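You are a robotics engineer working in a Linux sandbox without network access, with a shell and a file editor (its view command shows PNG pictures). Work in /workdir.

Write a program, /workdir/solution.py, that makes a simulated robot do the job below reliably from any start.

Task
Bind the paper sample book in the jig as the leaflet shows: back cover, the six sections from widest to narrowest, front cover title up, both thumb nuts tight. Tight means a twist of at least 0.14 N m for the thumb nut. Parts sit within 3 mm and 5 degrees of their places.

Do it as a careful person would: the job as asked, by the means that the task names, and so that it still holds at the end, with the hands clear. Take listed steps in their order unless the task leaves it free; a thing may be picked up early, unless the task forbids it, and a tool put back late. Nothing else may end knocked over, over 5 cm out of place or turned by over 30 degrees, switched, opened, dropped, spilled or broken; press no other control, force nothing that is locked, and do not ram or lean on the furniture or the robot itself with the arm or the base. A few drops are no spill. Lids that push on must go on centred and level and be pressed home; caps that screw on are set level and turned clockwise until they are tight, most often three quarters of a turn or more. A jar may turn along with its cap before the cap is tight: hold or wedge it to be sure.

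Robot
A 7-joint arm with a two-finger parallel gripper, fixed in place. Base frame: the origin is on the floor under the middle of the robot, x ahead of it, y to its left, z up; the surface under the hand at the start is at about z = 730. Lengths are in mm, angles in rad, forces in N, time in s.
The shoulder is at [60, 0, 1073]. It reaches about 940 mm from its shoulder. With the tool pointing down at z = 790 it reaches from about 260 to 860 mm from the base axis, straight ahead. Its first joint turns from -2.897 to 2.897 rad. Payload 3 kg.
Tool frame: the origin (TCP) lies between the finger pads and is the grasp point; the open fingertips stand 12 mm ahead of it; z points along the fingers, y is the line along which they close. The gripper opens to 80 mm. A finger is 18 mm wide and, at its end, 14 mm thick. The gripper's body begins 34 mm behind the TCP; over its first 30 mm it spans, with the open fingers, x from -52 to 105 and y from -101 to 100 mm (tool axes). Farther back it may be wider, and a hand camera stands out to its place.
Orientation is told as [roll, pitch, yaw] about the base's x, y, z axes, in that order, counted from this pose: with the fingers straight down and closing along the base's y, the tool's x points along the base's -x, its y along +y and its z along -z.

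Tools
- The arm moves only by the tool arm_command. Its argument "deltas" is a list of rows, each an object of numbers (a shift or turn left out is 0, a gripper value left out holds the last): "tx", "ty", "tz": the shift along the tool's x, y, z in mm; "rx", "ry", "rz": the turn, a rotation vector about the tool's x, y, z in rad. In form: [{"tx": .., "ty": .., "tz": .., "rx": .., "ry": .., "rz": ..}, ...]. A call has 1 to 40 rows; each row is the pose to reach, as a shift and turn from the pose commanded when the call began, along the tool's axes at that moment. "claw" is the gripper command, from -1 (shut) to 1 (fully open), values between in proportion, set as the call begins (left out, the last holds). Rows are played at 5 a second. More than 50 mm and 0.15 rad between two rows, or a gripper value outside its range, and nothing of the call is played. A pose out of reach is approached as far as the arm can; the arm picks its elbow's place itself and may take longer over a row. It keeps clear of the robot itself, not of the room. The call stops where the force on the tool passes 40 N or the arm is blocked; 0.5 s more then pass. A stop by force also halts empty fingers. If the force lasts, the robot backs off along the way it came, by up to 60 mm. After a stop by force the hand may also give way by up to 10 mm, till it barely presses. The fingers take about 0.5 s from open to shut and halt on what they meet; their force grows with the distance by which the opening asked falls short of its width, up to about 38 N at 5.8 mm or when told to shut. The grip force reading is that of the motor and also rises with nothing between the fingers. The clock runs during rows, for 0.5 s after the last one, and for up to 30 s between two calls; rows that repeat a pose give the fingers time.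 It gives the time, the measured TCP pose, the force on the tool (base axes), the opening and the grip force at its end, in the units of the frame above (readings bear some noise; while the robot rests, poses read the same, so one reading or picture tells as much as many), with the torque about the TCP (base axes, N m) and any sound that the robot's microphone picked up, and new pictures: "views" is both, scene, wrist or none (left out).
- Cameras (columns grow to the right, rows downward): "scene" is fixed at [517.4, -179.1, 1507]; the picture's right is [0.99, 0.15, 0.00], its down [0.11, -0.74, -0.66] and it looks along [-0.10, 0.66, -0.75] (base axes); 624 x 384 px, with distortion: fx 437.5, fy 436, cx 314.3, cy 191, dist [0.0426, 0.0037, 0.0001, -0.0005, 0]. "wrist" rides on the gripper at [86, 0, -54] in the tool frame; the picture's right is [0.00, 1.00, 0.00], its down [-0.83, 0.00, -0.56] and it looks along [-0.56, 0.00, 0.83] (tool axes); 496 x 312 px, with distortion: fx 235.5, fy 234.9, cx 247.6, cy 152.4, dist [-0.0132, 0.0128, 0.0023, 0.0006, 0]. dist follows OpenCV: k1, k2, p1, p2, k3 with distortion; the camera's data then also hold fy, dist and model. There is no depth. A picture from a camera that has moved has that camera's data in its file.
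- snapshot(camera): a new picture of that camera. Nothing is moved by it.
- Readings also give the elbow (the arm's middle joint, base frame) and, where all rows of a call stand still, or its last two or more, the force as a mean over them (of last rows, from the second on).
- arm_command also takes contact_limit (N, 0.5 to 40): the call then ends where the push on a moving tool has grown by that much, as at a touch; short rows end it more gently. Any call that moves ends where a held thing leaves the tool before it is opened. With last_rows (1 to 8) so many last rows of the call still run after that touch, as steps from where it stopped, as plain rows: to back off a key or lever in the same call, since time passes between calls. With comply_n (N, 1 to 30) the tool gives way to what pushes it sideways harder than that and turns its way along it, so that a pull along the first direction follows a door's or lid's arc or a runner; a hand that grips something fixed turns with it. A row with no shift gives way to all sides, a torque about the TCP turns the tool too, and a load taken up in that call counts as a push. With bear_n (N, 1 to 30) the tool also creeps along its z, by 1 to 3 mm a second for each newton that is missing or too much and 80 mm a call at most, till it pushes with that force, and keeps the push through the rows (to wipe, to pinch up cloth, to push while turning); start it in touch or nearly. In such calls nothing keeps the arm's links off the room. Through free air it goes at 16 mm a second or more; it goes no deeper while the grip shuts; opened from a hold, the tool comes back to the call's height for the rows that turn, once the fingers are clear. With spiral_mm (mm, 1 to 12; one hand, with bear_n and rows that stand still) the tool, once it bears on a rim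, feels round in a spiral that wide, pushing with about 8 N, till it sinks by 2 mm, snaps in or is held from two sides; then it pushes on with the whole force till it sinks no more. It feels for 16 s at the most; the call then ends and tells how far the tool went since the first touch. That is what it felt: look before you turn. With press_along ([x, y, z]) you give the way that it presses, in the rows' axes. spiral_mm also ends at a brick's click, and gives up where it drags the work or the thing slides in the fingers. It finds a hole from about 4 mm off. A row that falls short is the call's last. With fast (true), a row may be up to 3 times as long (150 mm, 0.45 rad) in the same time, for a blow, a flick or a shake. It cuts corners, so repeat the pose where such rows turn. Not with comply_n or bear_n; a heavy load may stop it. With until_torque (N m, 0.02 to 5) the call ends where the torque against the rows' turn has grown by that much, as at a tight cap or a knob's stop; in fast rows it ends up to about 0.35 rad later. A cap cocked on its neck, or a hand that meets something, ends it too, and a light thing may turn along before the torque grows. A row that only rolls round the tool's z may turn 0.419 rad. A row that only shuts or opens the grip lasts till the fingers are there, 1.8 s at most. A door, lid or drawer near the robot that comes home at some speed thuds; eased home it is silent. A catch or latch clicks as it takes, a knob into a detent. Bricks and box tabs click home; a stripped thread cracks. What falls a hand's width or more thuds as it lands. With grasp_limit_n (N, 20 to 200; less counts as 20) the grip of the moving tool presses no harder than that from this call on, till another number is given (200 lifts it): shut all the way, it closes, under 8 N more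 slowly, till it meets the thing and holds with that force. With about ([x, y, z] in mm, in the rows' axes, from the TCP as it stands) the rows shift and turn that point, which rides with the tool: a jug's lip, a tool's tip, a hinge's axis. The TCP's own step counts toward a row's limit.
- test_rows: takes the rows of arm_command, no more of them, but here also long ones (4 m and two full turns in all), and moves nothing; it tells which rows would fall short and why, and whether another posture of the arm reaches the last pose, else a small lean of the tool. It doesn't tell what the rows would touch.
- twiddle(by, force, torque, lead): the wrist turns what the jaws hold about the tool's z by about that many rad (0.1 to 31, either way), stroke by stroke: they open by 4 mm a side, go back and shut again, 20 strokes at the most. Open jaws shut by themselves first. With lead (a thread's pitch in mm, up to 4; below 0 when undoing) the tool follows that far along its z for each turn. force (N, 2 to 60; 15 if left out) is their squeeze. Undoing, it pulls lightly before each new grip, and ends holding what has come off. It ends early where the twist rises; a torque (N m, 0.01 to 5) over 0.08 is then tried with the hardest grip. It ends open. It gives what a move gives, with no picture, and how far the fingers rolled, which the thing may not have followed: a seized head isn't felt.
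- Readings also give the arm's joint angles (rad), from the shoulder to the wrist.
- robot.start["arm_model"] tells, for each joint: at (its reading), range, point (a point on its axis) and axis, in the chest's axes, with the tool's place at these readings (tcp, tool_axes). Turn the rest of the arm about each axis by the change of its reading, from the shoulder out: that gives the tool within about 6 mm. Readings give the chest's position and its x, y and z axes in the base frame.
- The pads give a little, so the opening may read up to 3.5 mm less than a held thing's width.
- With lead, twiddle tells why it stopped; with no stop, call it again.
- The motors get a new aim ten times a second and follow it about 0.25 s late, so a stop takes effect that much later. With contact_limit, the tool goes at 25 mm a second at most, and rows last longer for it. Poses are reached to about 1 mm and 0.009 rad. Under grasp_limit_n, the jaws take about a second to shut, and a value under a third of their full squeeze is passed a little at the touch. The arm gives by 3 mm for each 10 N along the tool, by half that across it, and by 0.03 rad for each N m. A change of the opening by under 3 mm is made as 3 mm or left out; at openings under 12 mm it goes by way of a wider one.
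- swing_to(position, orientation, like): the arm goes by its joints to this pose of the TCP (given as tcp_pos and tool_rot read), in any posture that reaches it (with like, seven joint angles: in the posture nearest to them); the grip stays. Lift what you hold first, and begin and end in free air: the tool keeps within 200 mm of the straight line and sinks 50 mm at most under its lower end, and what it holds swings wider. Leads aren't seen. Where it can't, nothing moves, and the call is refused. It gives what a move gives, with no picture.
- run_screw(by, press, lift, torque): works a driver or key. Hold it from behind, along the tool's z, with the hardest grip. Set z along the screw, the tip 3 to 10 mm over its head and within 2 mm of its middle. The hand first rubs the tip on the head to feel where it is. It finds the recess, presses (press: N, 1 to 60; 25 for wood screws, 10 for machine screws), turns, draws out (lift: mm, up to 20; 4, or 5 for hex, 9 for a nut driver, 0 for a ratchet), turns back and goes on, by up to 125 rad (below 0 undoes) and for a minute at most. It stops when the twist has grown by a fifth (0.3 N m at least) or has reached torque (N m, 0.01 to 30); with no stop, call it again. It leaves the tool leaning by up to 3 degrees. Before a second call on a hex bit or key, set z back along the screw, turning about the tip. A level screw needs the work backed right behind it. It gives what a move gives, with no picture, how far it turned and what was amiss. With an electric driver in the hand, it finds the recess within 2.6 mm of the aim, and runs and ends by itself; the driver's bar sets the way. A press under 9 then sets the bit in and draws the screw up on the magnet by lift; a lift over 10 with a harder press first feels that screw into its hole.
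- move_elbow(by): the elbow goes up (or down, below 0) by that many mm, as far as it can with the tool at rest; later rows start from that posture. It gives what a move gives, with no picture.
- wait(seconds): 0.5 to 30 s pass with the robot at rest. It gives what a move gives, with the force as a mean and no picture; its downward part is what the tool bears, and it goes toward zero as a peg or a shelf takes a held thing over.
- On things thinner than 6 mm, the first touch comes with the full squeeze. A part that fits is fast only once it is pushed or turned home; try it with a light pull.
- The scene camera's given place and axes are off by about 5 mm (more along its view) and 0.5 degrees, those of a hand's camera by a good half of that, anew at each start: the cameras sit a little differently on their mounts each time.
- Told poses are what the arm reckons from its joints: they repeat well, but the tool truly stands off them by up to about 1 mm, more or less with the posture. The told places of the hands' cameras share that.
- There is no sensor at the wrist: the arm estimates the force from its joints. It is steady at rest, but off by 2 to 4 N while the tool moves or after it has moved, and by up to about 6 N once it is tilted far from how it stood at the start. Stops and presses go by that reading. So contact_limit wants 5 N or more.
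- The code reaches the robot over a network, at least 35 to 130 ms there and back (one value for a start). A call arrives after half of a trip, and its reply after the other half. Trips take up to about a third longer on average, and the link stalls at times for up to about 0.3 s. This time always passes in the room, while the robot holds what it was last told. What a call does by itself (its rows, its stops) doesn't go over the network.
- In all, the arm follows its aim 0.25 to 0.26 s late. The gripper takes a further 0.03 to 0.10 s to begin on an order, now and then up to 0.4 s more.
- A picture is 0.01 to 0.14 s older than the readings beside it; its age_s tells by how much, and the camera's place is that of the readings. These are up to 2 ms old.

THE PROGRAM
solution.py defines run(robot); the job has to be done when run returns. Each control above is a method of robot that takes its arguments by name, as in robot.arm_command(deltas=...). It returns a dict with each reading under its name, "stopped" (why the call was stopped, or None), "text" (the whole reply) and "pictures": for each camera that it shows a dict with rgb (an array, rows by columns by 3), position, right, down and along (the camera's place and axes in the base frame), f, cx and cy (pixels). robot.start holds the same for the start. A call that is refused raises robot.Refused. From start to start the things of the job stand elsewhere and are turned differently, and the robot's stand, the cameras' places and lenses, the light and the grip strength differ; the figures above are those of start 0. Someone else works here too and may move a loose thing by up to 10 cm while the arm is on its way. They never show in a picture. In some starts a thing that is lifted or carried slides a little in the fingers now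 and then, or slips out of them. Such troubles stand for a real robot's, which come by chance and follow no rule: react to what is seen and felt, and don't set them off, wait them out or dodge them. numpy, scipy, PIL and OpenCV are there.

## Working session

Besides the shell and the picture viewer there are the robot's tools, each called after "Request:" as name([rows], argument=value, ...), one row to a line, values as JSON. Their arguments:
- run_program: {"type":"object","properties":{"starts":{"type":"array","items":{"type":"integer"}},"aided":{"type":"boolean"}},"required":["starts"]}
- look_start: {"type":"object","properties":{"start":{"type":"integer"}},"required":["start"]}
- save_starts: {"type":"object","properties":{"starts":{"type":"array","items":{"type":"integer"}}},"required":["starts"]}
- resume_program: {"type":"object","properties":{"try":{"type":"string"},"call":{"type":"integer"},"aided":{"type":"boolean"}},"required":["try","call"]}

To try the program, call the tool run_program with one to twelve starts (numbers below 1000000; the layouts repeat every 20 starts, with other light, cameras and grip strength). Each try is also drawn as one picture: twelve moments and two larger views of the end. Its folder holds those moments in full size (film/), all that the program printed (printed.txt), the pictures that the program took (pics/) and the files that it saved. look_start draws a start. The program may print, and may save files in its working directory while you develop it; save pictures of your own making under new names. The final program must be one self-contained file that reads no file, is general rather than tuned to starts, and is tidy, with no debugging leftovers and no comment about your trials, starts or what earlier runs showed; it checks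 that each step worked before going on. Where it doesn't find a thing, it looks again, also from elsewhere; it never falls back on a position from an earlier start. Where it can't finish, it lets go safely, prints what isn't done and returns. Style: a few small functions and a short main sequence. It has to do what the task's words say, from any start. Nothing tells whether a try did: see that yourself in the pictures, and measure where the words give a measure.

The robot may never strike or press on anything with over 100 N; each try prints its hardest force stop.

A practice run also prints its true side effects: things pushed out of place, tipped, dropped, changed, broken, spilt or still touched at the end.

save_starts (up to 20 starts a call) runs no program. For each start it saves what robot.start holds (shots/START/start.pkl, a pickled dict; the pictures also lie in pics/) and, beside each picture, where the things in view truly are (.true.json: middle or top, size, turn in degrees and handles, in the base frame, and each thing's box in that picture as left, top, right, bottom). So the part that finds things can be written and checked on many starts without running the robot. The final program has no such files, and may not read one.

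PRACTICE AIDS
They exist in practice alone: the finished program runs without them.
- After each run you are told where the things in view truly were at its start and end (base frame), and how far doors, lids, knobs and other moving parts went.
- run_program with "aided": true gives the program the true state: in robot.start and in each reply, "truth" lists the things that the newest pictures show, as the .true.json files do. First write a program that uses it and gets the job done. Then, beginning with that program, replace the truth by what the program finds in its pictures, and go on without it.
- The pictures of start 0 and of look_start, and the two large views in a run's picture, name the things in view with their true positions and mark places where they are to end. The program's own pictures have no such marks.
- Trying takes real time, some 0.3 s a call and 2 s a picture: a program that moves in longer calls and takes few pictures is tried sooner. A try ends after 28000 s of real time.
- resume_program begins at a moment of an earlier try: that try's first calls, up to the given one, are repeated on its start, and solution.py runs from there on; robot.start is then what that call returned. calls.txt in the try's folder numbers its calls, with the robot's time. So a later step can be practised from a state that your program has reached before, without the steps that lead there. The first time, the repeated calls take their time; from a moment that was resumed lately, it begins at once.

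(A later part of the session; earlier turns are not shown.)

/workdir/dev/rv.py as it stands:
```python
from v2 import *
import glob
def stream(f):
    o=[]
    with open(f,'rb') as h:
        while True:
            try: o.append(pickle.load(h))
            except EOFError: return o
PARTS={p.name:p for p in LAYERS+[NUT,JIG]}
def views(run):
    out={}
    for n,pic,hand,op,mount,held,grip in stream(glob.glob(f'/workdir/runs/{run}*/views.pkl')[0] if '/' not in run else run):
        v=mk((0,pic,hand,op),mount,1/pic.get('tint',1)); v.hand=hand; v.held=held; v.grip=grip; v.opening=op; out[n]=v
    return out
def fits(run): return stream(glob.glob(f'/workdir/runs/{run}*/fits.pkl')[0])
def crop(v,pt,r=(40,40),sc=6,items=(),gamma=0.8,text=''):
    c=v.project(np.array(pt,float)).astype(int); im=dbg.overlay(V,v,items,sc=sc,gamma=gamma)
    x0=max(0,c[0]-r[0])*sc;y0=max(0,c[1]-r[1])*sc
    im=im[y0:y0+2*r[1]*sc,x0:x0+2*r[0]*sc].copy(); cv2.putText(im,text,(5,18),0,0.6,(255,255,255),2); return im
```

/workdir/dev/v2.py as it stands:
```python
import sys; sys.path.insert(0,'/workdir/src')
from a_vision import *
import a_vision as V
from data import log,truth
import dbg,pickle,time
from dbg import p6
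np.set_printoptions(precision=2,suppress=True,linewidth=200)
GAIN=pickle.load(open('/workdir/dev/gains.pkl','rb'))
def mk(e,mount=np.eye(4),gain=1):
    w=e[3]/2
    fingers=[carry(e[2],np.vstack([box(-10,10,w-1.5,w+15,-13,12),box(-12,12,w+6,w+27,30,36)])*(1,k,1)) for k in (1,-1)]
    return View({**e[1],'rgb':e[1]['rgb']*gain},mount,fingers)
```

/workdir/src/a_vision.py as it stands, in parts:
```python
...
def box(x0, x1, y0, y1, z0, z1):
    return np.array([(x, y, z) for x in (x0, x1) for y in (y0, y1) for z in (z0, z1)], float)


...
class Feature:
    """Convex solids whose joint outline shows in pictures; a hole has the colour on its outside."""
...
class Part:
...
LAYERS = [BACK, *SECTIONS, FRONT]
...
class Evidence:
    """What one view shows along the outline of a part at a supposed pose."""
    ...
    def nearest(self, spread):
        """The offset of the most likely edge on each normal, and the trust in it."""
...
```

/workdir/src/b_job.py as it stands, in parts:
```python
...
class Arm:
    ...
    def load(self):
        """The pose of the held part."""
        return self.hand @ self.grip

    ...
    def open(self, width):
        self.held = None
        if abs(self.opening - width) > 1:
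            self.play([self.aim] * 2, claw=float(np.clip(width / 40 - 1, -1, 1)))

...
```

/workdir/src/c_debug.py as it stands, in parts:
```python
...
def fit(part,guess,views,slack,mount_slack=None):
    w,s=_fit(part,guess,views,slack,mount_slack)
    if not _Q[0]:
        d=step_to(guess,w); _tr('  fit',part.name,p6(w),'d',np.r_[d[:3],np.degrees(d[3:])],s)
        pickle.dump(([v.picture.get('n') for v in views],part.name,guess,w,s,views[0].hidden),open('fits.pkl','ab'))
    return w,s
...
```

```bash
cd /workdir/runs; echo == 26; sed -n '18,45p' 013_start26/trace.txt | cut -c1-620; echo == 20; sed -n '28,42p' 013_start20/trace.txt | cut -c1-320; echo == 28;  sed -n '1,22p;46,66p' 013_start28/trace.txt | cut -c1-520
```

```text
== 26
[42 51s 2.2m]   fit back cover [453.00 391.56 748.16 r-0.02 p0.09 y-92.49] d [ 0.54 -0.57  0.23  0.04 -0.   -0.04] [0.91 0.86]
[44 54s 2.4m]   -> lower 14 2 left -0.5 z 759.0
[45 56s 2.5m]   -> close_on back cover 57.5 [0.10 0.00 -10.84 r-0.08 p-0.14 y-179.98]
[48 61s 2.8m] align jig
[49 61s 2.8m]     TRUE back cover (570.0, 106.0, 790.0) -144.0 0
[49 61s 2.8m]   fit back cover [570.26 105.76 763.57 r-0.10 p0.18 y-144.39] d [ 0.35 -0.    0.4  -0.2   0.03 -0.11] [0.95 0.81]
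[49 61s 2.8m]   fit jig [569.93 104.87 744.04 r0.00 p-0.00 y-144.34] d [ 0.39  0.1   0.04  0.   -0.   -0.01] [0.97]
[51 62s 2.9m]     TRUE back cover (570.0, 105.0, 778.0) -144.0 0
[51 62s 2.9m]   fit back cover [569.94 105.21 750.87 r-0.10 p0.10 y-144.40] d [-0.08 -0.12 -0.    0.06 -0.03  0.05] [0.91 0.81]
[51 62s 2.9m]   fit jig [569.94 105.06 744.08 r0.01 p0.03 y-144.34] d [-0.12 -0.15  0.08  0.01  0.03  0.  ] [0.99]
[51 62s 2.9m]   -> align jig grip [-0.16 0.13 -10.43 r-0.22 p-0.13 y179.96]
[51 62s 2.9m] sink 744.0
[52 64s 3.0m]   -> lower 5.0 left 1.1 z 757.4
[53 64s 3.0m]     TRUE back cover (570.0, 105.0, 774.0) -144.0 0
[53 64s 3.0m]   fit back cover [570.61 105.32 746.94 r-0.11 p0.27 y-144.43] d [-0.53  0.24 -0.03 -0.    0.18 -0.03] [0.93 0.93]
[53 64s 3.0m] feel_in
[54 66s 3.1m] STOP arm_command stopped in row 2: the force on the tool passed its limit at 40 N (the readings are from after the stop); the c [570.0, 104.8, 756.6] [-2.0, -1.3, 4.3] 57.5
[54 66s 3.1m] EXTRA arm_command {'the tool went since the first touch': [-0.2, 0.2, 0.0]}
[54 66s 3.1m] TEXT tcp_pos: [570.0, 104.8, 756.6] | tool_rot: [-0.002, -0.002, 0.623] | force: [-2.0, -1.3, 4.3] | gripper_width: 57.5 | grip_force: 20.8 | the tool went since the first touch: [-0.2, 0.2, 0.0] | stops so far: 1, the hardest at 40 N | stopped in row 2: the force on the tool passed its limit at 40 N (the readings are from after the stop); the commanded pose is now the measured one
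[54 66s 3.1m]   -> feel_in [570.00 104.80 756.60 r-0.11 p-0.11 y35.70]
[55 66s 3.1m]   fit back cover [570.52 105.21 745.59 r0.55 p0.10 y-144.54] d [-0.27 -0.17 -0.55  0.66 -0.06 -0.16] [0.82 0.61]
[55 66s 3.1m]   -> sink 744.0 True
[56 67s 3.2m] holds back cover
[60 71s 3.3m]     TRUE back cover (570.0, 105.0, 770.0) -144.0 0
[62 72s 3.4m]   fit jig [570.07 105.23 743.80 r0.00 p0.01 y-144.36] d [-0.21 -0.06 -0.2   0.    0.01 -0.02] [0.97]
[62 72s 3.4m]   fit back cover [570.52 105.36 742.89 r-0.05 p0.11 y-144.44] d [-0.44  0.16 -1.11 -0.05  0.11 -0.08] [0.89 0.88]
[62 72s 3.4m]   fit back cover [570.37 105.24 743.51 r-0.01 p0.01 y-144.46] d [-0.25  0.16 -0.49 -0.01  0.01 -0.1 ] [0.9  0.87]
[62 72s 3.4m]   -> holds back cover True seat [-0.25 0.16 0.00 r0.00 p0.00 y-0.10]
== 20
[51 68s 3.0m]   fit jig [403.23 504.68 744.43 r0.02 p-0.06 y-51.94] d [-0.42  1.    0.43  0.02 -0.06 -0.05] [0.97]
[51 68s 3.0m]   -> align jig grip [0.56 -0.39 -9.88 r-0.02 p-0.23 y-179.93]
[51 68s 3.0m] INJECT 1.6 2.1
[52 69s 3.0m] sink 744.0
[53 71s 3.1m]   -> lower 5.5 left 1.0 z 757.3
[54 71s 3.1m]     TRUE back cover (402.0, 505.0, 774.0) -52.0 0
[54 71s 3.1m]   fit back cover [402.27 504.95 747.45 r0.05 p0.45 y-51.91] d [ 0.35 -0.34  0.03  0.06  0.28 -0.09] [0.91 0.74]
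[55 72s 3.2m]   -> lower 1.0 0.5 left 0.6 z 756.9
[55 72s 3.2m]   -> sink 744.0 True
[56 73s 3.3m] STOP arm_command stopped in row 1: the force on the tool passed its limit at 40 N (the readings are from after the stop); the c [401.8, 505.7, 756.8] [-1.4, -0.1, -1.1] 66.4
[56 73s 3.3m] holds back cover
[60 76s 3.4m]     TRUE back cover (403.0, 504.0, 770.0) -52.0 0
[62 78s 3.5m]   fit jig [402.86 504.09 743.84 r0.01 p-0.02 y-51.97] d [ 0.24 -0.66 -0.16  0.01 -0.02 -0.03] [0.93]
[62 78s 3.5m]   fit back cover [403.36 504.09 742.97 r0.03 p0.03 y-52.01] d [ 0.3   0.39 -1.03  0.03  0.03 -0.04] [0.85 0.82]
[62 78s 3.5m]   fit back cover [403.56 503.83 743.49 r0.02 p-0.01 y-51.99] d [ 0.63  0.39 -0.51  0.02 -0.01 -0.02] [0.79 0.79]
== 28
[0 0s 0.0m] /workdir/runs/013_start28
[0 0s 0.0m]     TRUE thumb nut (542.0, 290.0, 745.0) -31.0 0
[0 0s 0.0m] calibrate
[0 0s 0.0m] overview 0.0
[2 2s 0.1m]   -> overview 0.0 [535.33 610.92 730.00 r0.00 p0.00 y-45.55]
[2 2s 0.1m] find jig
[6 6s 0.3m]   recognise jig  0.99 [423.02 465.15 744.24 r0.03 p-0.13 y134.97]
[11 12s 0.5m]     TRUE binding jig (448.0, 528.0, 739.0) -42.0 0
[14 16s 0.7m]     TRUE binding jig (455.0, 545.0, 739.0) -42.0 0
[29 31s 1.3m]   fit jig [423.30 466.63 744.00 r0.02 p-0.17 y135.58] d [ 0.86 -1.24  0.    0.02 -0.17  0.61] [0.26]
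[29 31s 1.3m]   !! in calibrate the views of the jig don't agree
[29 31s 1.3m] let_go
[29 31s 1.3m] calibrate
[29 31s 1.3m] overview 0.0
[32 40s 1.6m]   -> overview 0.0 [535.32 610.92 730.00 r0.00 p0.00 y-45.76]
[32 40s 1.6m] find jig
[36 43s 1.8m]   recognise jig  1.00 [453.71 543.39 744.47 r-0.05 p-0.06 y138.41]
[59 68s 2.8m]   fit jig [454.80 545.19 744.05 r0.06 p0.03 y138.69] d [ 0.38 -2.07  0.05  0.06  0.04  0.28] [0.97]
[59 68s 2.8m] overview 0.2 -0.2
[64 78s 3.2m]   -> overview 0.2 -0.2 [538.45 611.59 730.00 r0.00 p0.00 y-44.72]
[64 78s 3.2m]   -> calibrate [0.96 0.88 2.14 r-0.19 p-0.21 y-0.29]
[64 78s 3.2m] lay back cover
[93 116s 5.1m] INJECT 1.6 4.3
[97 119s 5.3m] sink 744.0
[98 121s 5.4m]   -> lower 3.9 left 2.0 z 758.3
[99 121s 5.4m]     TRUE back cover (454.0, 544.0, 775.0) -42.0 0
[99 121s 5.4m]   fit back cover [454.27 544.07 748.09 r0.10 p0.19 y-41.38] d [ 0.3  -0.16  0.12 -0.08 -0.01 -0.03] [0.88 0.86]
[99 121s 5.4m] feel_in
[100 138s 6.7m] EXTRA arm_command {'the tool went since the first touch': [-1.6, -1.2, 0.7]}
[100 138s 6.7m] TEXT tcp_pos: [452.7, 543.5, 757.5] | tool_rot: [-0.002, 0.007, 2.419] | force: [1.9, 3.5, 4.3] | gripper_width: 57.4 | grip_force: 23.7 | the tool went since the first touch: [-1.6, -1.2, 0.7]
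[100 138s 6.7m]   -> feel_in [452.70 543.50 757.50 r-0.11 p0.40 y138.60]
[101 138s 6.7m]   fit back cover [453.27 543.34 747.39 r0.12 p-0.58 y-41.47] d [ 0.09  0.27  0.09  0.13 -0.25 -0.1 ] [0.87 0.76]
[101 138s 6.7m] feel_in
[102 150s 7.6m] STOP arm_command stopped in row 2: the force on the tool passed its limit at 40 N (the readings are from after the stop); the c [451.0, 543.6, 756.4] [0.7, -0.4, 1.5] 57.4
[102 150s 7.6m] EXTRA arm_command {'the tool went since the first touch': [-1.8, 0.0, -0.7]}
[102 150s 7.6m] TEXT tcp_pos: [451.0, 543.6, 756.4] | tool_rot: [0.0, -0.003, 2.396] | force: [0.7, -0.4, 1.5] | gripper_width: 57.4 | grip_force: 23.5 | the tool went since the first touch: [-1.8, 0.0, -0.7] | stops so far: 1, the hardest at 40 N | stopped in row 2: the force on the tool passed its limit at 40 N (the readings are from after the stop); the commanded pose is now the measured one
[102 150s 7.6m]   -> feel_in [451.00 543.60 756.40 r0.00 p-0.17 y137.28]
[103 150s 7.6m]     TRUE binding jig (452.0, 543.0, 739.0) -42.0 0
[103 150s 7.6m]     TRUE back cover (452.0, 543.0, 774.0) -42.0 0
[103 150s 7.6m]   fit back cover [451.80 543.16 746.67 r0.03 p0.20 y-42.41] d [ 0.45 -0.02  0.38  0.02  0.21  0.38] [0.85 0.89]
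[103 150s 7.6m]   -> sink 744.0 True
[104 151s 7.7m] holds back cover
[108 155s 7.8m]     TRUE back cover (452.0, 543.0, 770.0) -42.0 0
```

View /workdir/runs/013_start37/film.png

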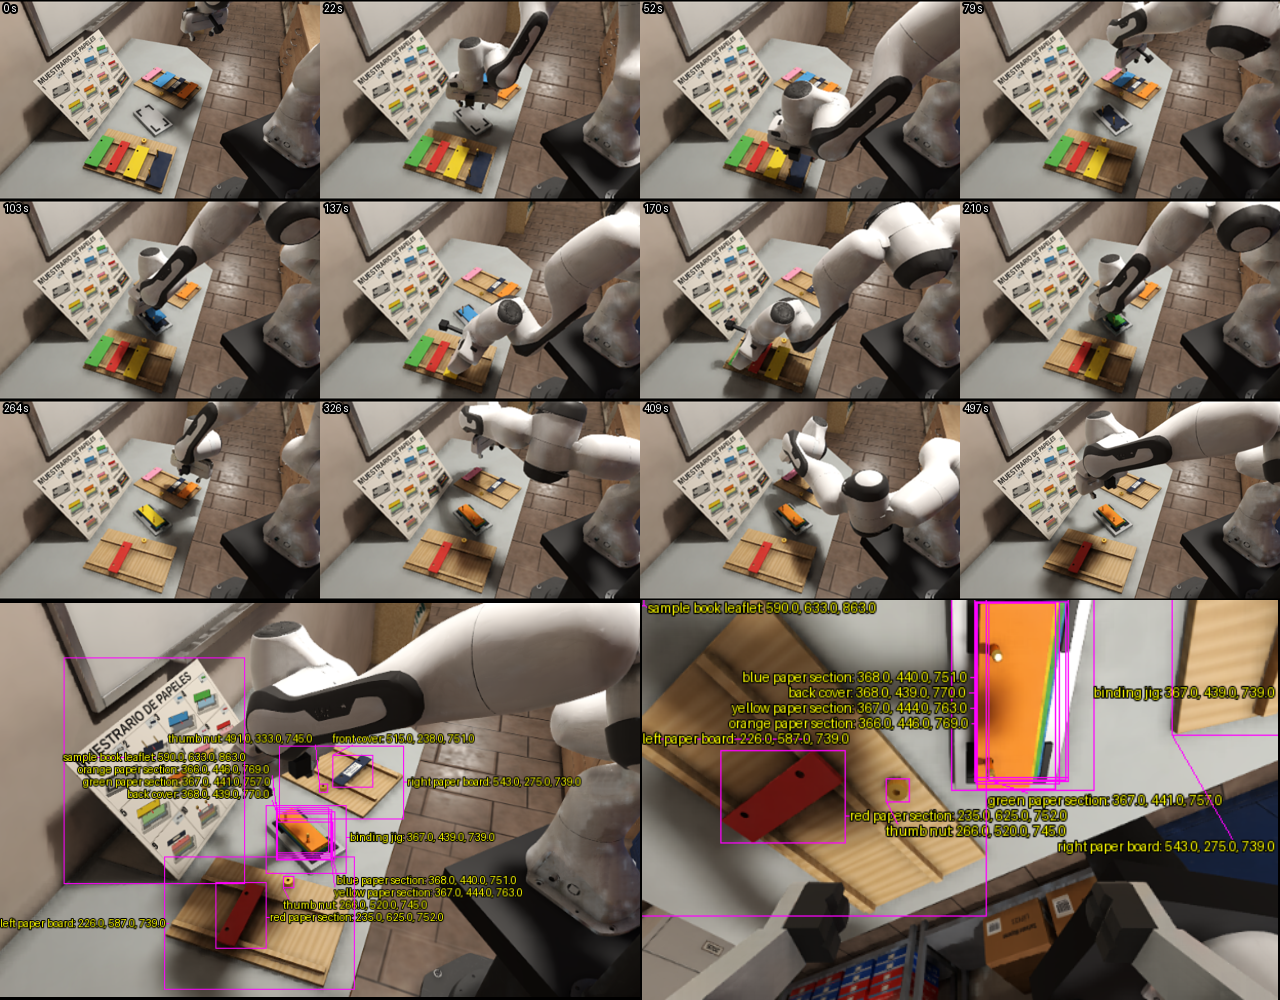

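```bash
cd /workdir/runs; sed -n '225,240p' 013_start37/calls.txt; ls 013_start37/film 013_start37/pics | head -30; cat 013_start37/pics/$(ls 013_start37/pics | grep json | sed -n 60p) | head -c 900; python3 - <<'E'
import pickle
s=pickle.load(open('/workdir/shots/17/start.pkl','rb'))
print(s.keys()); 
import pprint; pprint.pprint(s['arm_model'],width=200,compact=True); print(s['joint angles'],s['tcp_pos'],s['chest position'],s['chest axes'],s['elbow'])
E
```

```text
225 291.5 s arm_command
226 292.6 s arm_command
227 292.7 s snapshot
228 293.8 s arm_command
229 293.8 s snapshot
230 299.2 s arm_command
231 299.3 s snapshot
232 300.2 s arm_command
233 300.3 s snapshot
234 302.8 s arm_command
235 309.4 s arm_command
236 310.1 s arm_command
237 310.9 s arm_command
238 311.6 s arm_command
239 312.8 s arm_command
240 314.9 s arm_command
013_start37/film:
00_0s.png
01_22s.png
02_52s.png
03_79s.png
04_103s.png
05_137s.png
06_170s.png
07_210s.png
08_264s.png
09_326s.png
10_409s.png
11_497s.png

013_start37/pics:
000_scene.json
000_scene.png
000_wrist.json
000_wrist.png
002_wrist.json
002_wrist.png
004_wrist.json
004_wrist.png
007_wrist.json
007_wrist.png
009_wrist.json
009_wrist.png
013_wrist.json
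013_wrist.png
017_wrist.json
{"position": [489.5, 128.6, 872.3], "right": [-0.8903, -0.4555, -0.0001], "down": [-0.3772, 0.7371, 0.5608], "along": [-0.2554, 0.4992, -0.828], "f": 235.5, "cx": 247.6, "cy": 152.4, "fy": 234.9, "dist": [-0.0132, 0.0128, 0.0023, 0.0006, 0], "model": "radial", "age_s": 0.043}dict_keys(['stopped', 'text', 'time', 'tcp_pos', 'tool_rot', 'force', 'wrist_torque', 'gripper_width', 'grip_force', 'joint angles', 'elbow', 'chest position', 'chest axes', 'pictures', 'arm_model'])
{'at': [0.73583, -0.22619, 0.00314, 2.40821, 0.0007, 0.95958, 0.73827],
 'axis': [[0.0, 0.0, 1.0], [-0.6712, 0.7413, 0.0], [-0.1662, -0.1505, 0.9745], [-0.6734, 0.7393, -0.0007], [0.6056, 0.5511, -0.574], [-0.6731, 0.7395, -0.0001], [0.0, -0.0002, -1.0]],
 'point': [[60.0, 0.0, 0.0], [60.0, 0.0, 0.0], [7.5, -47.6, 308.0], [66.9, 6.6, 326.5], [334.4, 250.2, 173.6], [334.4, 250.2, 173.6], [399.5, 309.4, 66.6]],
 'range': [[-2.86234, 2.86234], [-1.72788, 1.72788], [-2.86234, 2.86234], [0.10472, 3.03687], [-2.86234, 2.86234], [-0.57596, 3.12414], [-3.64774, 2.07694]],
 'slides': [False, False, False, False, False, False, False],
 'tcp': [399.5, 309.4, -33.4],
 'tool_axes': [[-1.0, -0.0001, 0.0], [-0.0001, 1.0, -0.0002], [0.0, -0.0002, -1.0]]}
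[0.737, -0.227, 0.003, 2.409, 0.0, 0.96, 0.738] [399.7, 309.3, 1039.5] [-0.1, 0.1, 1072.9] [[1.0, -0.0002, 0.0], [0.0002, 1.0, 0.0], [0.0, 0.0, 1.0]] [66.8, 7.0, 1399.0]
```

```bash
cd /workdir/runs; sed -n '334,384p' 013_start28/trace.txt | cut -c1-250; echo; sed -n '376,412p' 013_start20/trace.txt | cut -c1-330
```

```text
[374 516s 28.5m]   -> holds red section True seat [-0.44 -0.10 0.00 r0.00 p0.00 y-0.05]
[374 516s 28.5m] lay front cover
[374 516s 28.5m] take front cover
[374 516s 28.5m] find front cover
[378 522s 28.7m]   recognise front cover  0.95 [611.98 221.47 748.38 r-0.01 p0.08 y-31.04]
[382 529s 29.0m]   fit front cover [612.28 221.46 748.59 r-0.01 p0.05 y-31.08] d [ 0.26  0.15  0.21  0.   -0.03 -0.04] [0.91 1.   0.94]
[385 534s 29.1m]   -> lower 14 2 left 0.1 z 759.8
[386 536s 29.2m]   -> close_on front cover 31.0 [0.10 0.00 -11.21 r-0.06 p-0.12 y179.84]
[388 539s 29.5m] STOP arm_command stopped in row 6: the held thing left the tool; the commanded pose is now the measured one [536.6, 387.0, 835.1] [0.6, -0.7, 0.3] 8.0
[388 539s 29.5m]   !! in lay the front cover slipped out of the fingers
[388 539s 29.5m] let_go
[389 540s 29.5m] holds front cover
[392 543s 29.6m]     TRUE front cover (558.0, 343.0, 743.0) -35.0 9
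[394 544s 29.7m]   fit jig [452.50 542.85 743.96 r0.00 p0.00 y-42.24] d [ 0.03  0.05 -0.04  0.    0.   -0.01] [0.99]
[394 544s 29.7m]   fit front cover [463.06 552.16 784.67 r-0.02 p0.26 y-42.02] d [ 1.55  0.98  0.67 -0.02  0.26  0.22] [0.23 0.32 0.18]
[394 544s 29.7m]   -> holds front cover False seat [-0.44 -0.10 0.00 r0.00 p0.00 y-0.05]
[394 544s 29.7m] lay front cover
[394 544s 29.7m] take front cover
[394 544s 29.7m] find front cover
[398 549s 29.9m]   recognise front cover  0.70 [558.32 344.47 737.97 r-0.02 p-0.07 y-29.54]
[398 549s 29.9m]   recognise front cover tumbled 0.98 [558.09 343.26 740.14 r0.58 p-8.91 y-34.47]
[402 558s 30.2m]   fit front cover [557.75 343.32 739.95 r0.60 p-8.94 y-34.65] d [-0.34 -0.14 -0.14 -0.01 -0.03 -0.18] [0.9  0.98 1.  ]
[404 562s 30.3m]   -> lower 14 2 left 1.6 z 751.9
[405 563s 30.5m]   -> close_on front cover 31.0 [0.69 0.00 -11.98 r0.01 p-0.11 y-179.73]
[408 569s 30.9m] align jig
[409 569s 30.9m]     TRUE front cover (461.0, 553.0, 814.0) -42.0 0
[409 569s 30.9m]   fit front cover [460.35 552.81 811.75 r-0.35 p0.11 y-42.26] d [-0.08  0.06  0.23 -0.48  0.05 -0.22] [1.   0.92 1.  ]
[409 569s 30.9m]   fit jig [452.08 542.85 743.94 r0.00 p0.00 y-42.25] d [-0.32 -0.29 -0.06  0.    0.   -0.01] [1.]
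[412 571s 31.0m]     TRUE front cover (461.0, 553.0, 802.0) -42.0 1
[412 571s 31.0m]   fit front cover [460.56 552.49 799.74 r0.02 p-0.21 y-42.27] d [ 0.53 -0.01 -0.11 -0.2  -0.04 -0.  ] [0.92 1.   1.  ]
[412 571s 31.0m]   fit jig [452.18 542.57 743.93 r0.00 p0.00 y-42.20] d [ 0.26 -0.14 -0.07  0.    0.    0.05] [1.]
[412 571s 31.0m]   -> align jig grip [0.25 -0.05 -11.86 r-0.67 p-0.10 y-179.95]
[412 571s 31.0m] INJECT 1.15 2.8
[413 572s 31.1m] sink 784.0
[414 575s 31.4m] STOP arm_command stopped in row 10: the force on the tool changed by as much as was asked; the commanded pose now lies on the r [460.3, 552.7, 807.7] [1.2, 0.7, 1.5] 31.0
[415 578s 32.0m] STOP arm_command stopped in row 15: the force on the tool changed by as much as was asked; the commanded pose now lies on the r [460.0, 552.3, 799.3] [1.2, 0.4, 1.7] 31.0
[416 580s 32.3m] STOP arm_command stopped in row 4: the force on the tool changed by as much as was asked; the commanded pose now lies on the ro [459.9, 552.3, 799.3] [1.0, 0.3, 1.9] 31.0
[416 580s 32.3m]   -> lower 14.9 left 3.0 z 799.3
[417 580s 32.3m]     TRUE front cover (460.0, 553.0, 790.0) -42.0 0
[417 580s 32.3m]   fit front cover [458.54 553.59 786.45 r-0.10 p-0.07 y-42.18] d [-1.63 -0.09 -1.    0.17  0.03  0.09] [0.87 0.48 1.  ]
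[417 580s 32.3m] feel_in
[418 590s 34.5m] STOP arm_command stopped in row 2: it sank and bears again, or is held from two sides; the commanded pose is now the measured o [460.7, 552.8, 796.4] [0.0, 1.7, 1.3] 31.0
[418 590s 34.5m] EXTRA arm_command {'the tool went since the first touch': [0.7, 0.6, -2.7]}
[418 590s 34.5m] TEXT tcp_pos: [460.7, 552.8, 796.4] | tool_rot: [0.003, 0.005, 2.393] | force: [0.0, 1.7, 1.3] | gripper_width: 31.0 | grip_force: 25.0 | the tool went since the first touch: [0.7, 0.6, -2.7] | stops so far: 1, the hardest at 40 N | 
[418 590s 34.5m]   -> feel_in [460.70 552.80 796.40 r0.17 p0.29 y137.11]
[419 590s 34.6m]     TRUE green paper section (454.0, 547.0, 757.0) -42.0 0
[419 590s 34.6m]     TRUE pink paper section (458.0, 551.0, 775.0) -42.0 0
[419 590s 34.6m]     TRUE red paper section (460.0, 553.0, 781.0) -42.0 0
[419 590s 34.6m]     TRUE front cover (461.0, 553.0, 787.0) -43.0 0
[419 590s 34.6m]   fit front cover [459.42 554.39 783.56 r-0.52 p-0.22 y-42.77] d [-0.2   0.39  0.03  0.16  0.14 -0.02] [0.93 0.31 1.  ]
[419 590s 34.6m]   -> sink 784.0 True

[389 531s 32.6m]   fit thumb nut [443.22 484.53 812.23 r0.23 p-0.11 y-51.91] d [-0.35 -0.03  0.    0.    0.07 -0.  ] [0.75 1.  ]
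[389 531s 32.6m]   fit posts [444.42 484.04 743.98 r-0.00 p0.00 y-52.01] d [ 0.67  0.19 -0.02 -0.    0.   -0.  ] [1.]
[392 533s 32.7m]     TRUE thumb nut (445.0, 483.0, 807.0) -78.0 0
[392 533s 32.7m]   fit thumb nut [444.31 483.28 800.33 r0.07 p-0.17 y-52.26] d [ 0.15 -0.55 -0.    0.01 -0.24  0.  ] [0.86 1.  ]
[392 533s 32.7m]   fit posts [443.82 483.96 744.01 r0.00 p-0.00 y-52.01] d [-0.31 -0.52  0.01  0.   -0.    0.  ] [0.83]
[397 536s 32.9m]   fit thumb nut [443.67 484.22 799.83 r-0.34 p0.11 y-52.26] d [ 0.    0.38 -0.   -0.01 -0.06 -0.  ] [0.71 1.  ]
[397 536s 32.9m]   fit posts [443.90 484.07 744.00 r-0.00 p-0.00 y-52.01] d [-0.04  0.13  0.   -0.   -0.    0.  ] [1.]
[397 536s 32.9m]   -> align posts grip [0.66 0.20 -14.77 r-0.22 p-0.12 y179.74]
[397 536s 32.9m] INJECT 3.0 6.1
[399 541s 33.4m] STOP arm_command stopped in row 15: the force on the tool changed by as much as was asked; the commanded pose now lies on the r [447.7, 483.4, 811.0] [-1.3, 1.2, -0.2] 19.1
[400 543s 33.7m] STOP arm_command stopped in row 7: the force on the tool changed by as much as was asked; the commanded pose now lies on the ro [447.7, 483.4, 811.0] [-1.4, 1.6, 0.0] 19.1
[400 543s 33.7m]   -> lower 8 0.5 left 4.2 z 811.0
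[400 543s 33.7m] feel_in
[401 555s 35.9m] STOP arm_command stopped in row 2: it sank and bears again, or is held from two sides; the commanded pose is now the measured o [454.4, 477.6, 802.4] [-0.8, 0.8, 1.2] 18.7
[401 555s 35.9m] EXTRA arm_command {'the tool went since the first touch': [6.5, -6.0, -8.5]}
[401 555s 35.9m] TEXT tcp_pos: [454.4, 477.6, 802.4] | tool_rot: [0.0, -0.009, 2.251] | force: [-0.8, 0.8, 1.2] | gripper_width: 18.7 | grip_force: 22.0 | the tool went since the first touch: [6.5, -6.0, -8.5] | stops so far: 1, the hardest at 40 N | stopped in row 2: it sank and bears again, or is held from two sides; the comma
[401 555s 35.9m]   -> feel_in [454.40 477.60 802.40 r0.00 p-0.52 y128.97]
[402 557s 36.3m] align posts
[403 557s 36.3m]     TRUE back cover (400.0, 506.0, 778.0) -52.0 7
[403 557s 36.3m]     TRUE blue paper section (401.0, 505.0, 759.0) -52.0 7
[403 557s 36.3m]     TRUE green paper section (403.0, 507.0, 765.0) -53.0 7
[403 557s 36.3m]     TRUE yellow paper section (403.0, 509.0, 771.0) -53.0 7
[403 557s 36.3m]     TRUE orange paper section (405.0, 511.0, 777.0) -53.0 7
[403 557s 36.3m]     TRUE pink paper section (406.0, 513.0, 783.0) -53.0 7
[403 557s 36.3m]     TRUE red paper section (407.0, 514.0, 789.0) -53.0 7
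[403 557s 36.3m]     TRUE front cover (408.0, 515.0, 794.0) -52.0 7
[403 557s 36.3m]     TRUE thumb nut (445.0, 483.0, 814.0) -86.0 10
[403 557s 36.3m]     TRUE thumb nut (389.0, 552.0, 803.0) 60.0 7
[403 557s 36.3m]   fit thumb nut [445.16 483.35 806.93 r-0.10 p0.49 y-52.14] d [-0.39 -0.17  0.    0.    0.43 -0.  ] [0.57 0.79]
[403 557s 36.3m]   fit posts [443.88 483.82 743.99 r0.00 p0.00 y-52.01] d [ 0.19 -0.16 -0.01  0.    0.    0.  ] [0.05]
[403 557s 36.3m]   !! in align the posts can't be seen where it should be
[403 557s 36.3m] let_go
[407 564s 37.1m]   -> lower 20 1.5 left 1.5 z 753.7
[412 570s 37.3m]     TRUE back cover (402.0, 504.0, 770.0) -52.0 0
[412 570s 37.3m]     TRUE blue paper section (402.0, 505.0, 751.0) -52.0 0
[412 570s 37.3m]     TRUE green paper section (404.0, 507.0, 757.0) -52.0 0
[412 570s 37.3m]     TRUE yellow paper section (405.0, 508.0, 763.0) -52.0 0
```

```bash
cd /workdir/dev; cat > q4.py <<'E'
from rv import *
import collections
R=collections.defaultdict(list)
for s in (20,26,28,30,33,37):
    vs=views(f'013_start{s}'); F=fits(f'013_start{s}'); ns=sorted(vs)
    zs=[];seat=[]
    for n,name,g,w,su,hid in F:
        p=PARTS.get(name)
        if p in LAYERS and len(n)==1 and vs[n[0]].held is None and abs(w[2,3]-749)<2.5 and vs[n[0]].opening<75:
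            i=ns.index(n[0]); tri=[vs[k] for k in ns[i-2:i+1]]
            w2,su2=fit(p,w,tri,[2,2,5,.003,.003,.02]); zs.append((name[:3],round(w2[2,3]-749,2))); R[name].append(w2[2,3]-749)
        if p in LAYERS and len(n)==2 and su[0]>0.6:
            w2,su2=fit(p,w,[vs[k] for k in n],[2,2,5,.003,.003,.02]); seat.append((name[:3],round(w2[2,3]-g[2,3],2))); R['seat '+name].append(w2[2,3]-g[2,3])
    print(s,'rail',[(a,float(b)) for a,b in zs]); print('   seat',[(a,float(b)) for a,b in seat])
for k,v in R.items(): print(k,round(np.mean(v),2),round(np.std(v),2),len(v))
E
python3 q4.py
```

```text
20 rail [('bac', -0.53), ('blu', -0.13), ('yel', -0.17), ('red', -0.13), ('gre', -0.78), ('gre', -0.33), ('yel', -0.7), ('ora', -0.18), ('pin', -0.3), ('red', -0.62), ('fro', -0.2)]
   seat [('bac', -1.09), ('bac', -1.09), ('blu', -0.92), ('gre', 0.13), ('yel', -0.02), ('ora', 0.63), ('pin', 0.0), ('red', -0.74), ('fro', -0.67)]
26 rail [('bac', -0.65), ('blu', -0.71), ('yel', -0.72), ('red', -0.02), ('gre', -0.05), ('gre', -0.18), ('yel', -0.22), ('ora', -0.67), ('pin', -0.22), ('red', -0.17), ('fro', -0.67)]
   seat [('bac', -1.17), ('bac', -1.16), ('blu', -0.93), ('gre', -0.53), ('yel', -0.32), ('ora', -0.99), ('pin', -0.33), ('red', -0.71), ('fro', -0.69)]
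28 rail [('bac', -0.91), ('blu', -0.62), ('yel', -0.71), ('red', -0.2), ('gre', -0.41), ('gre', -0.35), ('yel', -0.49), ('ora', -0.71), ('pin', -0.87), ('pin', -0.47), ('red', -0.49), ('fro', -0.77)]
   seat [('bac', -1.1), ('bac', -1.09), ('blu', -0.31), ('gre', -0.49), ('yel', 0.27), ('ora', 0.42), ('pin', -0.13), ('red', -0.37), ('fro', -0.37)]
30 rail [('bac', -0.89), ('blu', -0.45), ('yel', -0.67), ('red', -0.58), ('gre', -0.17), ('gre', -0.73), ('yel', -0.67), ('ora', -0.78), ('pin', -0.69), ('pin', -0.99), ('red', -0.62), ('fro', -0.77)]
   seat [('bac', -0.66), ('bac', -0.66), ('blu', -0.81), ('gre', -0.28), ('yel', -0.63), ('ora', -1.34), ('pin', -0.32), ('red', -0.34), ('fro', -1.04)]
33 rail [('bac', -0.17), ('bac', -0.59), ('blu', -0.7)]
   seat [('bac', -0.89), ('bac', -0.89), ('blu', -0.34)]
37 rail [('bac', -1.23), ('blu', -0.29), ('yel', -0.8), ('red', -0.36), ('gre', -0.55), ('gre', -0.48), ('yel', -0.35), ('ora', -0.53)]
   seat [('bac', -0.39), ('bac', -0.39), ('blu', -0.24), ('gre', 0.3), ('yel', -0.09), ('ora', -0.17)]
back cover -0.71 0.31 7
seat back cover -0.88 0.28 12
blue section -0.48 0.22 6
seat blue section -0.59 0.3 6
yellow section -0.55 0.22 10
red section -0.35 0.22 9
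green section -0.4 0.23 10
seat green section -0.17 0.33 5
seat yellow section -0.16 0.3 5
orange section -0.57 0.21 5
seat orange section -0.29 0.77 5
pink section -0.59 0.28 6
seat pink section -0.19 0.14 4
seat red section -0.54 0.19 4
front cover -0.61 0.24 4
seat front cover -0.69 0.24 4
```

```bash
cd /workdir/dev; cat > q5.py <<'E'
from rv import *
def jigm(z0,h,xi=67.8,xo=74.55,yi=29.7,yo=36.4,xe=35.3,ye=12.25):
    return Part("jig","dark",170,94,h,[Feature([bar*(sx,sy,1) for sx in (1,-1) for sy in (1,-1) for bar in (box(xe,xo,yi,yo,z0,h),box(xi,xo,ye,yo,z0,h))],"dark")])
D={}
for s in (20,26,30,33,37):
    vs=views(f'013_start{s}'); F=fits(f'013_start{s}')
    f=[x for x in F if x[1]=='jig' and len(x[0])>4][-1]
    D[s]=([vs[n] for n in f[0]],f[2])
for args in [(0,4),(0,4.5),(0,5),(0,5,67.9,74.45,29.8,36.3,35.4,12.35),(0,5,68,74.3,29.9,36.2,35.5,12.5),(0,4.5,67.85,74.5,29.75,36.35,35.35,12.3)]:
    J=jigm(*args); out=[]
    for s,(V_,g) in D.items():
        for v in V_: v.frame=v.told.copy()
        w,su=fit(J,g,V_,[3,3,0.2,0.002,0.002,0.03],[4]*3+[0.006]*3)
        E=[Evidence(v,J,w,2).nearest(0.8) for v in V_]; d,t=np.concatenate(E,1); ok=(t>0.2)&(abs(d)<1)
        m=inv(V_[0].told)@V_[0].frame; dz=(V_[0].frame-V_[0].told)[2,3]-(w[2,3]-744)
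        out.append((d[ok].std(),d[ok].mean(),dz,w[2,3]))
    print(args,np.round(np.mean(out,0),3))
E
python3 q5.py
```

```text
(0, 4) [  0.28   0.02  -0.49 744.  ]
(0, 4.5) [  0.3   -0.14  -0.2  744.  ]
(0, 5) [  0.35  -0.29   0.12 744.  ]
(0, 5, 67.9, 74.45, 29.8, 36.3, 35.4, 12.35) [  0.37  -0.14   0.09 744.  ]
(0, 5, 68, 74.3, 29.9, 36.2, 35.5, 12.5) [  0.37  -0.03  -0.01 744.  ]
(0, 4.5, 67.85, 74.5, 29.75, 36.35, 35.35, 12.3) [  0.31  -0.06  -0.21 744.  ]
```

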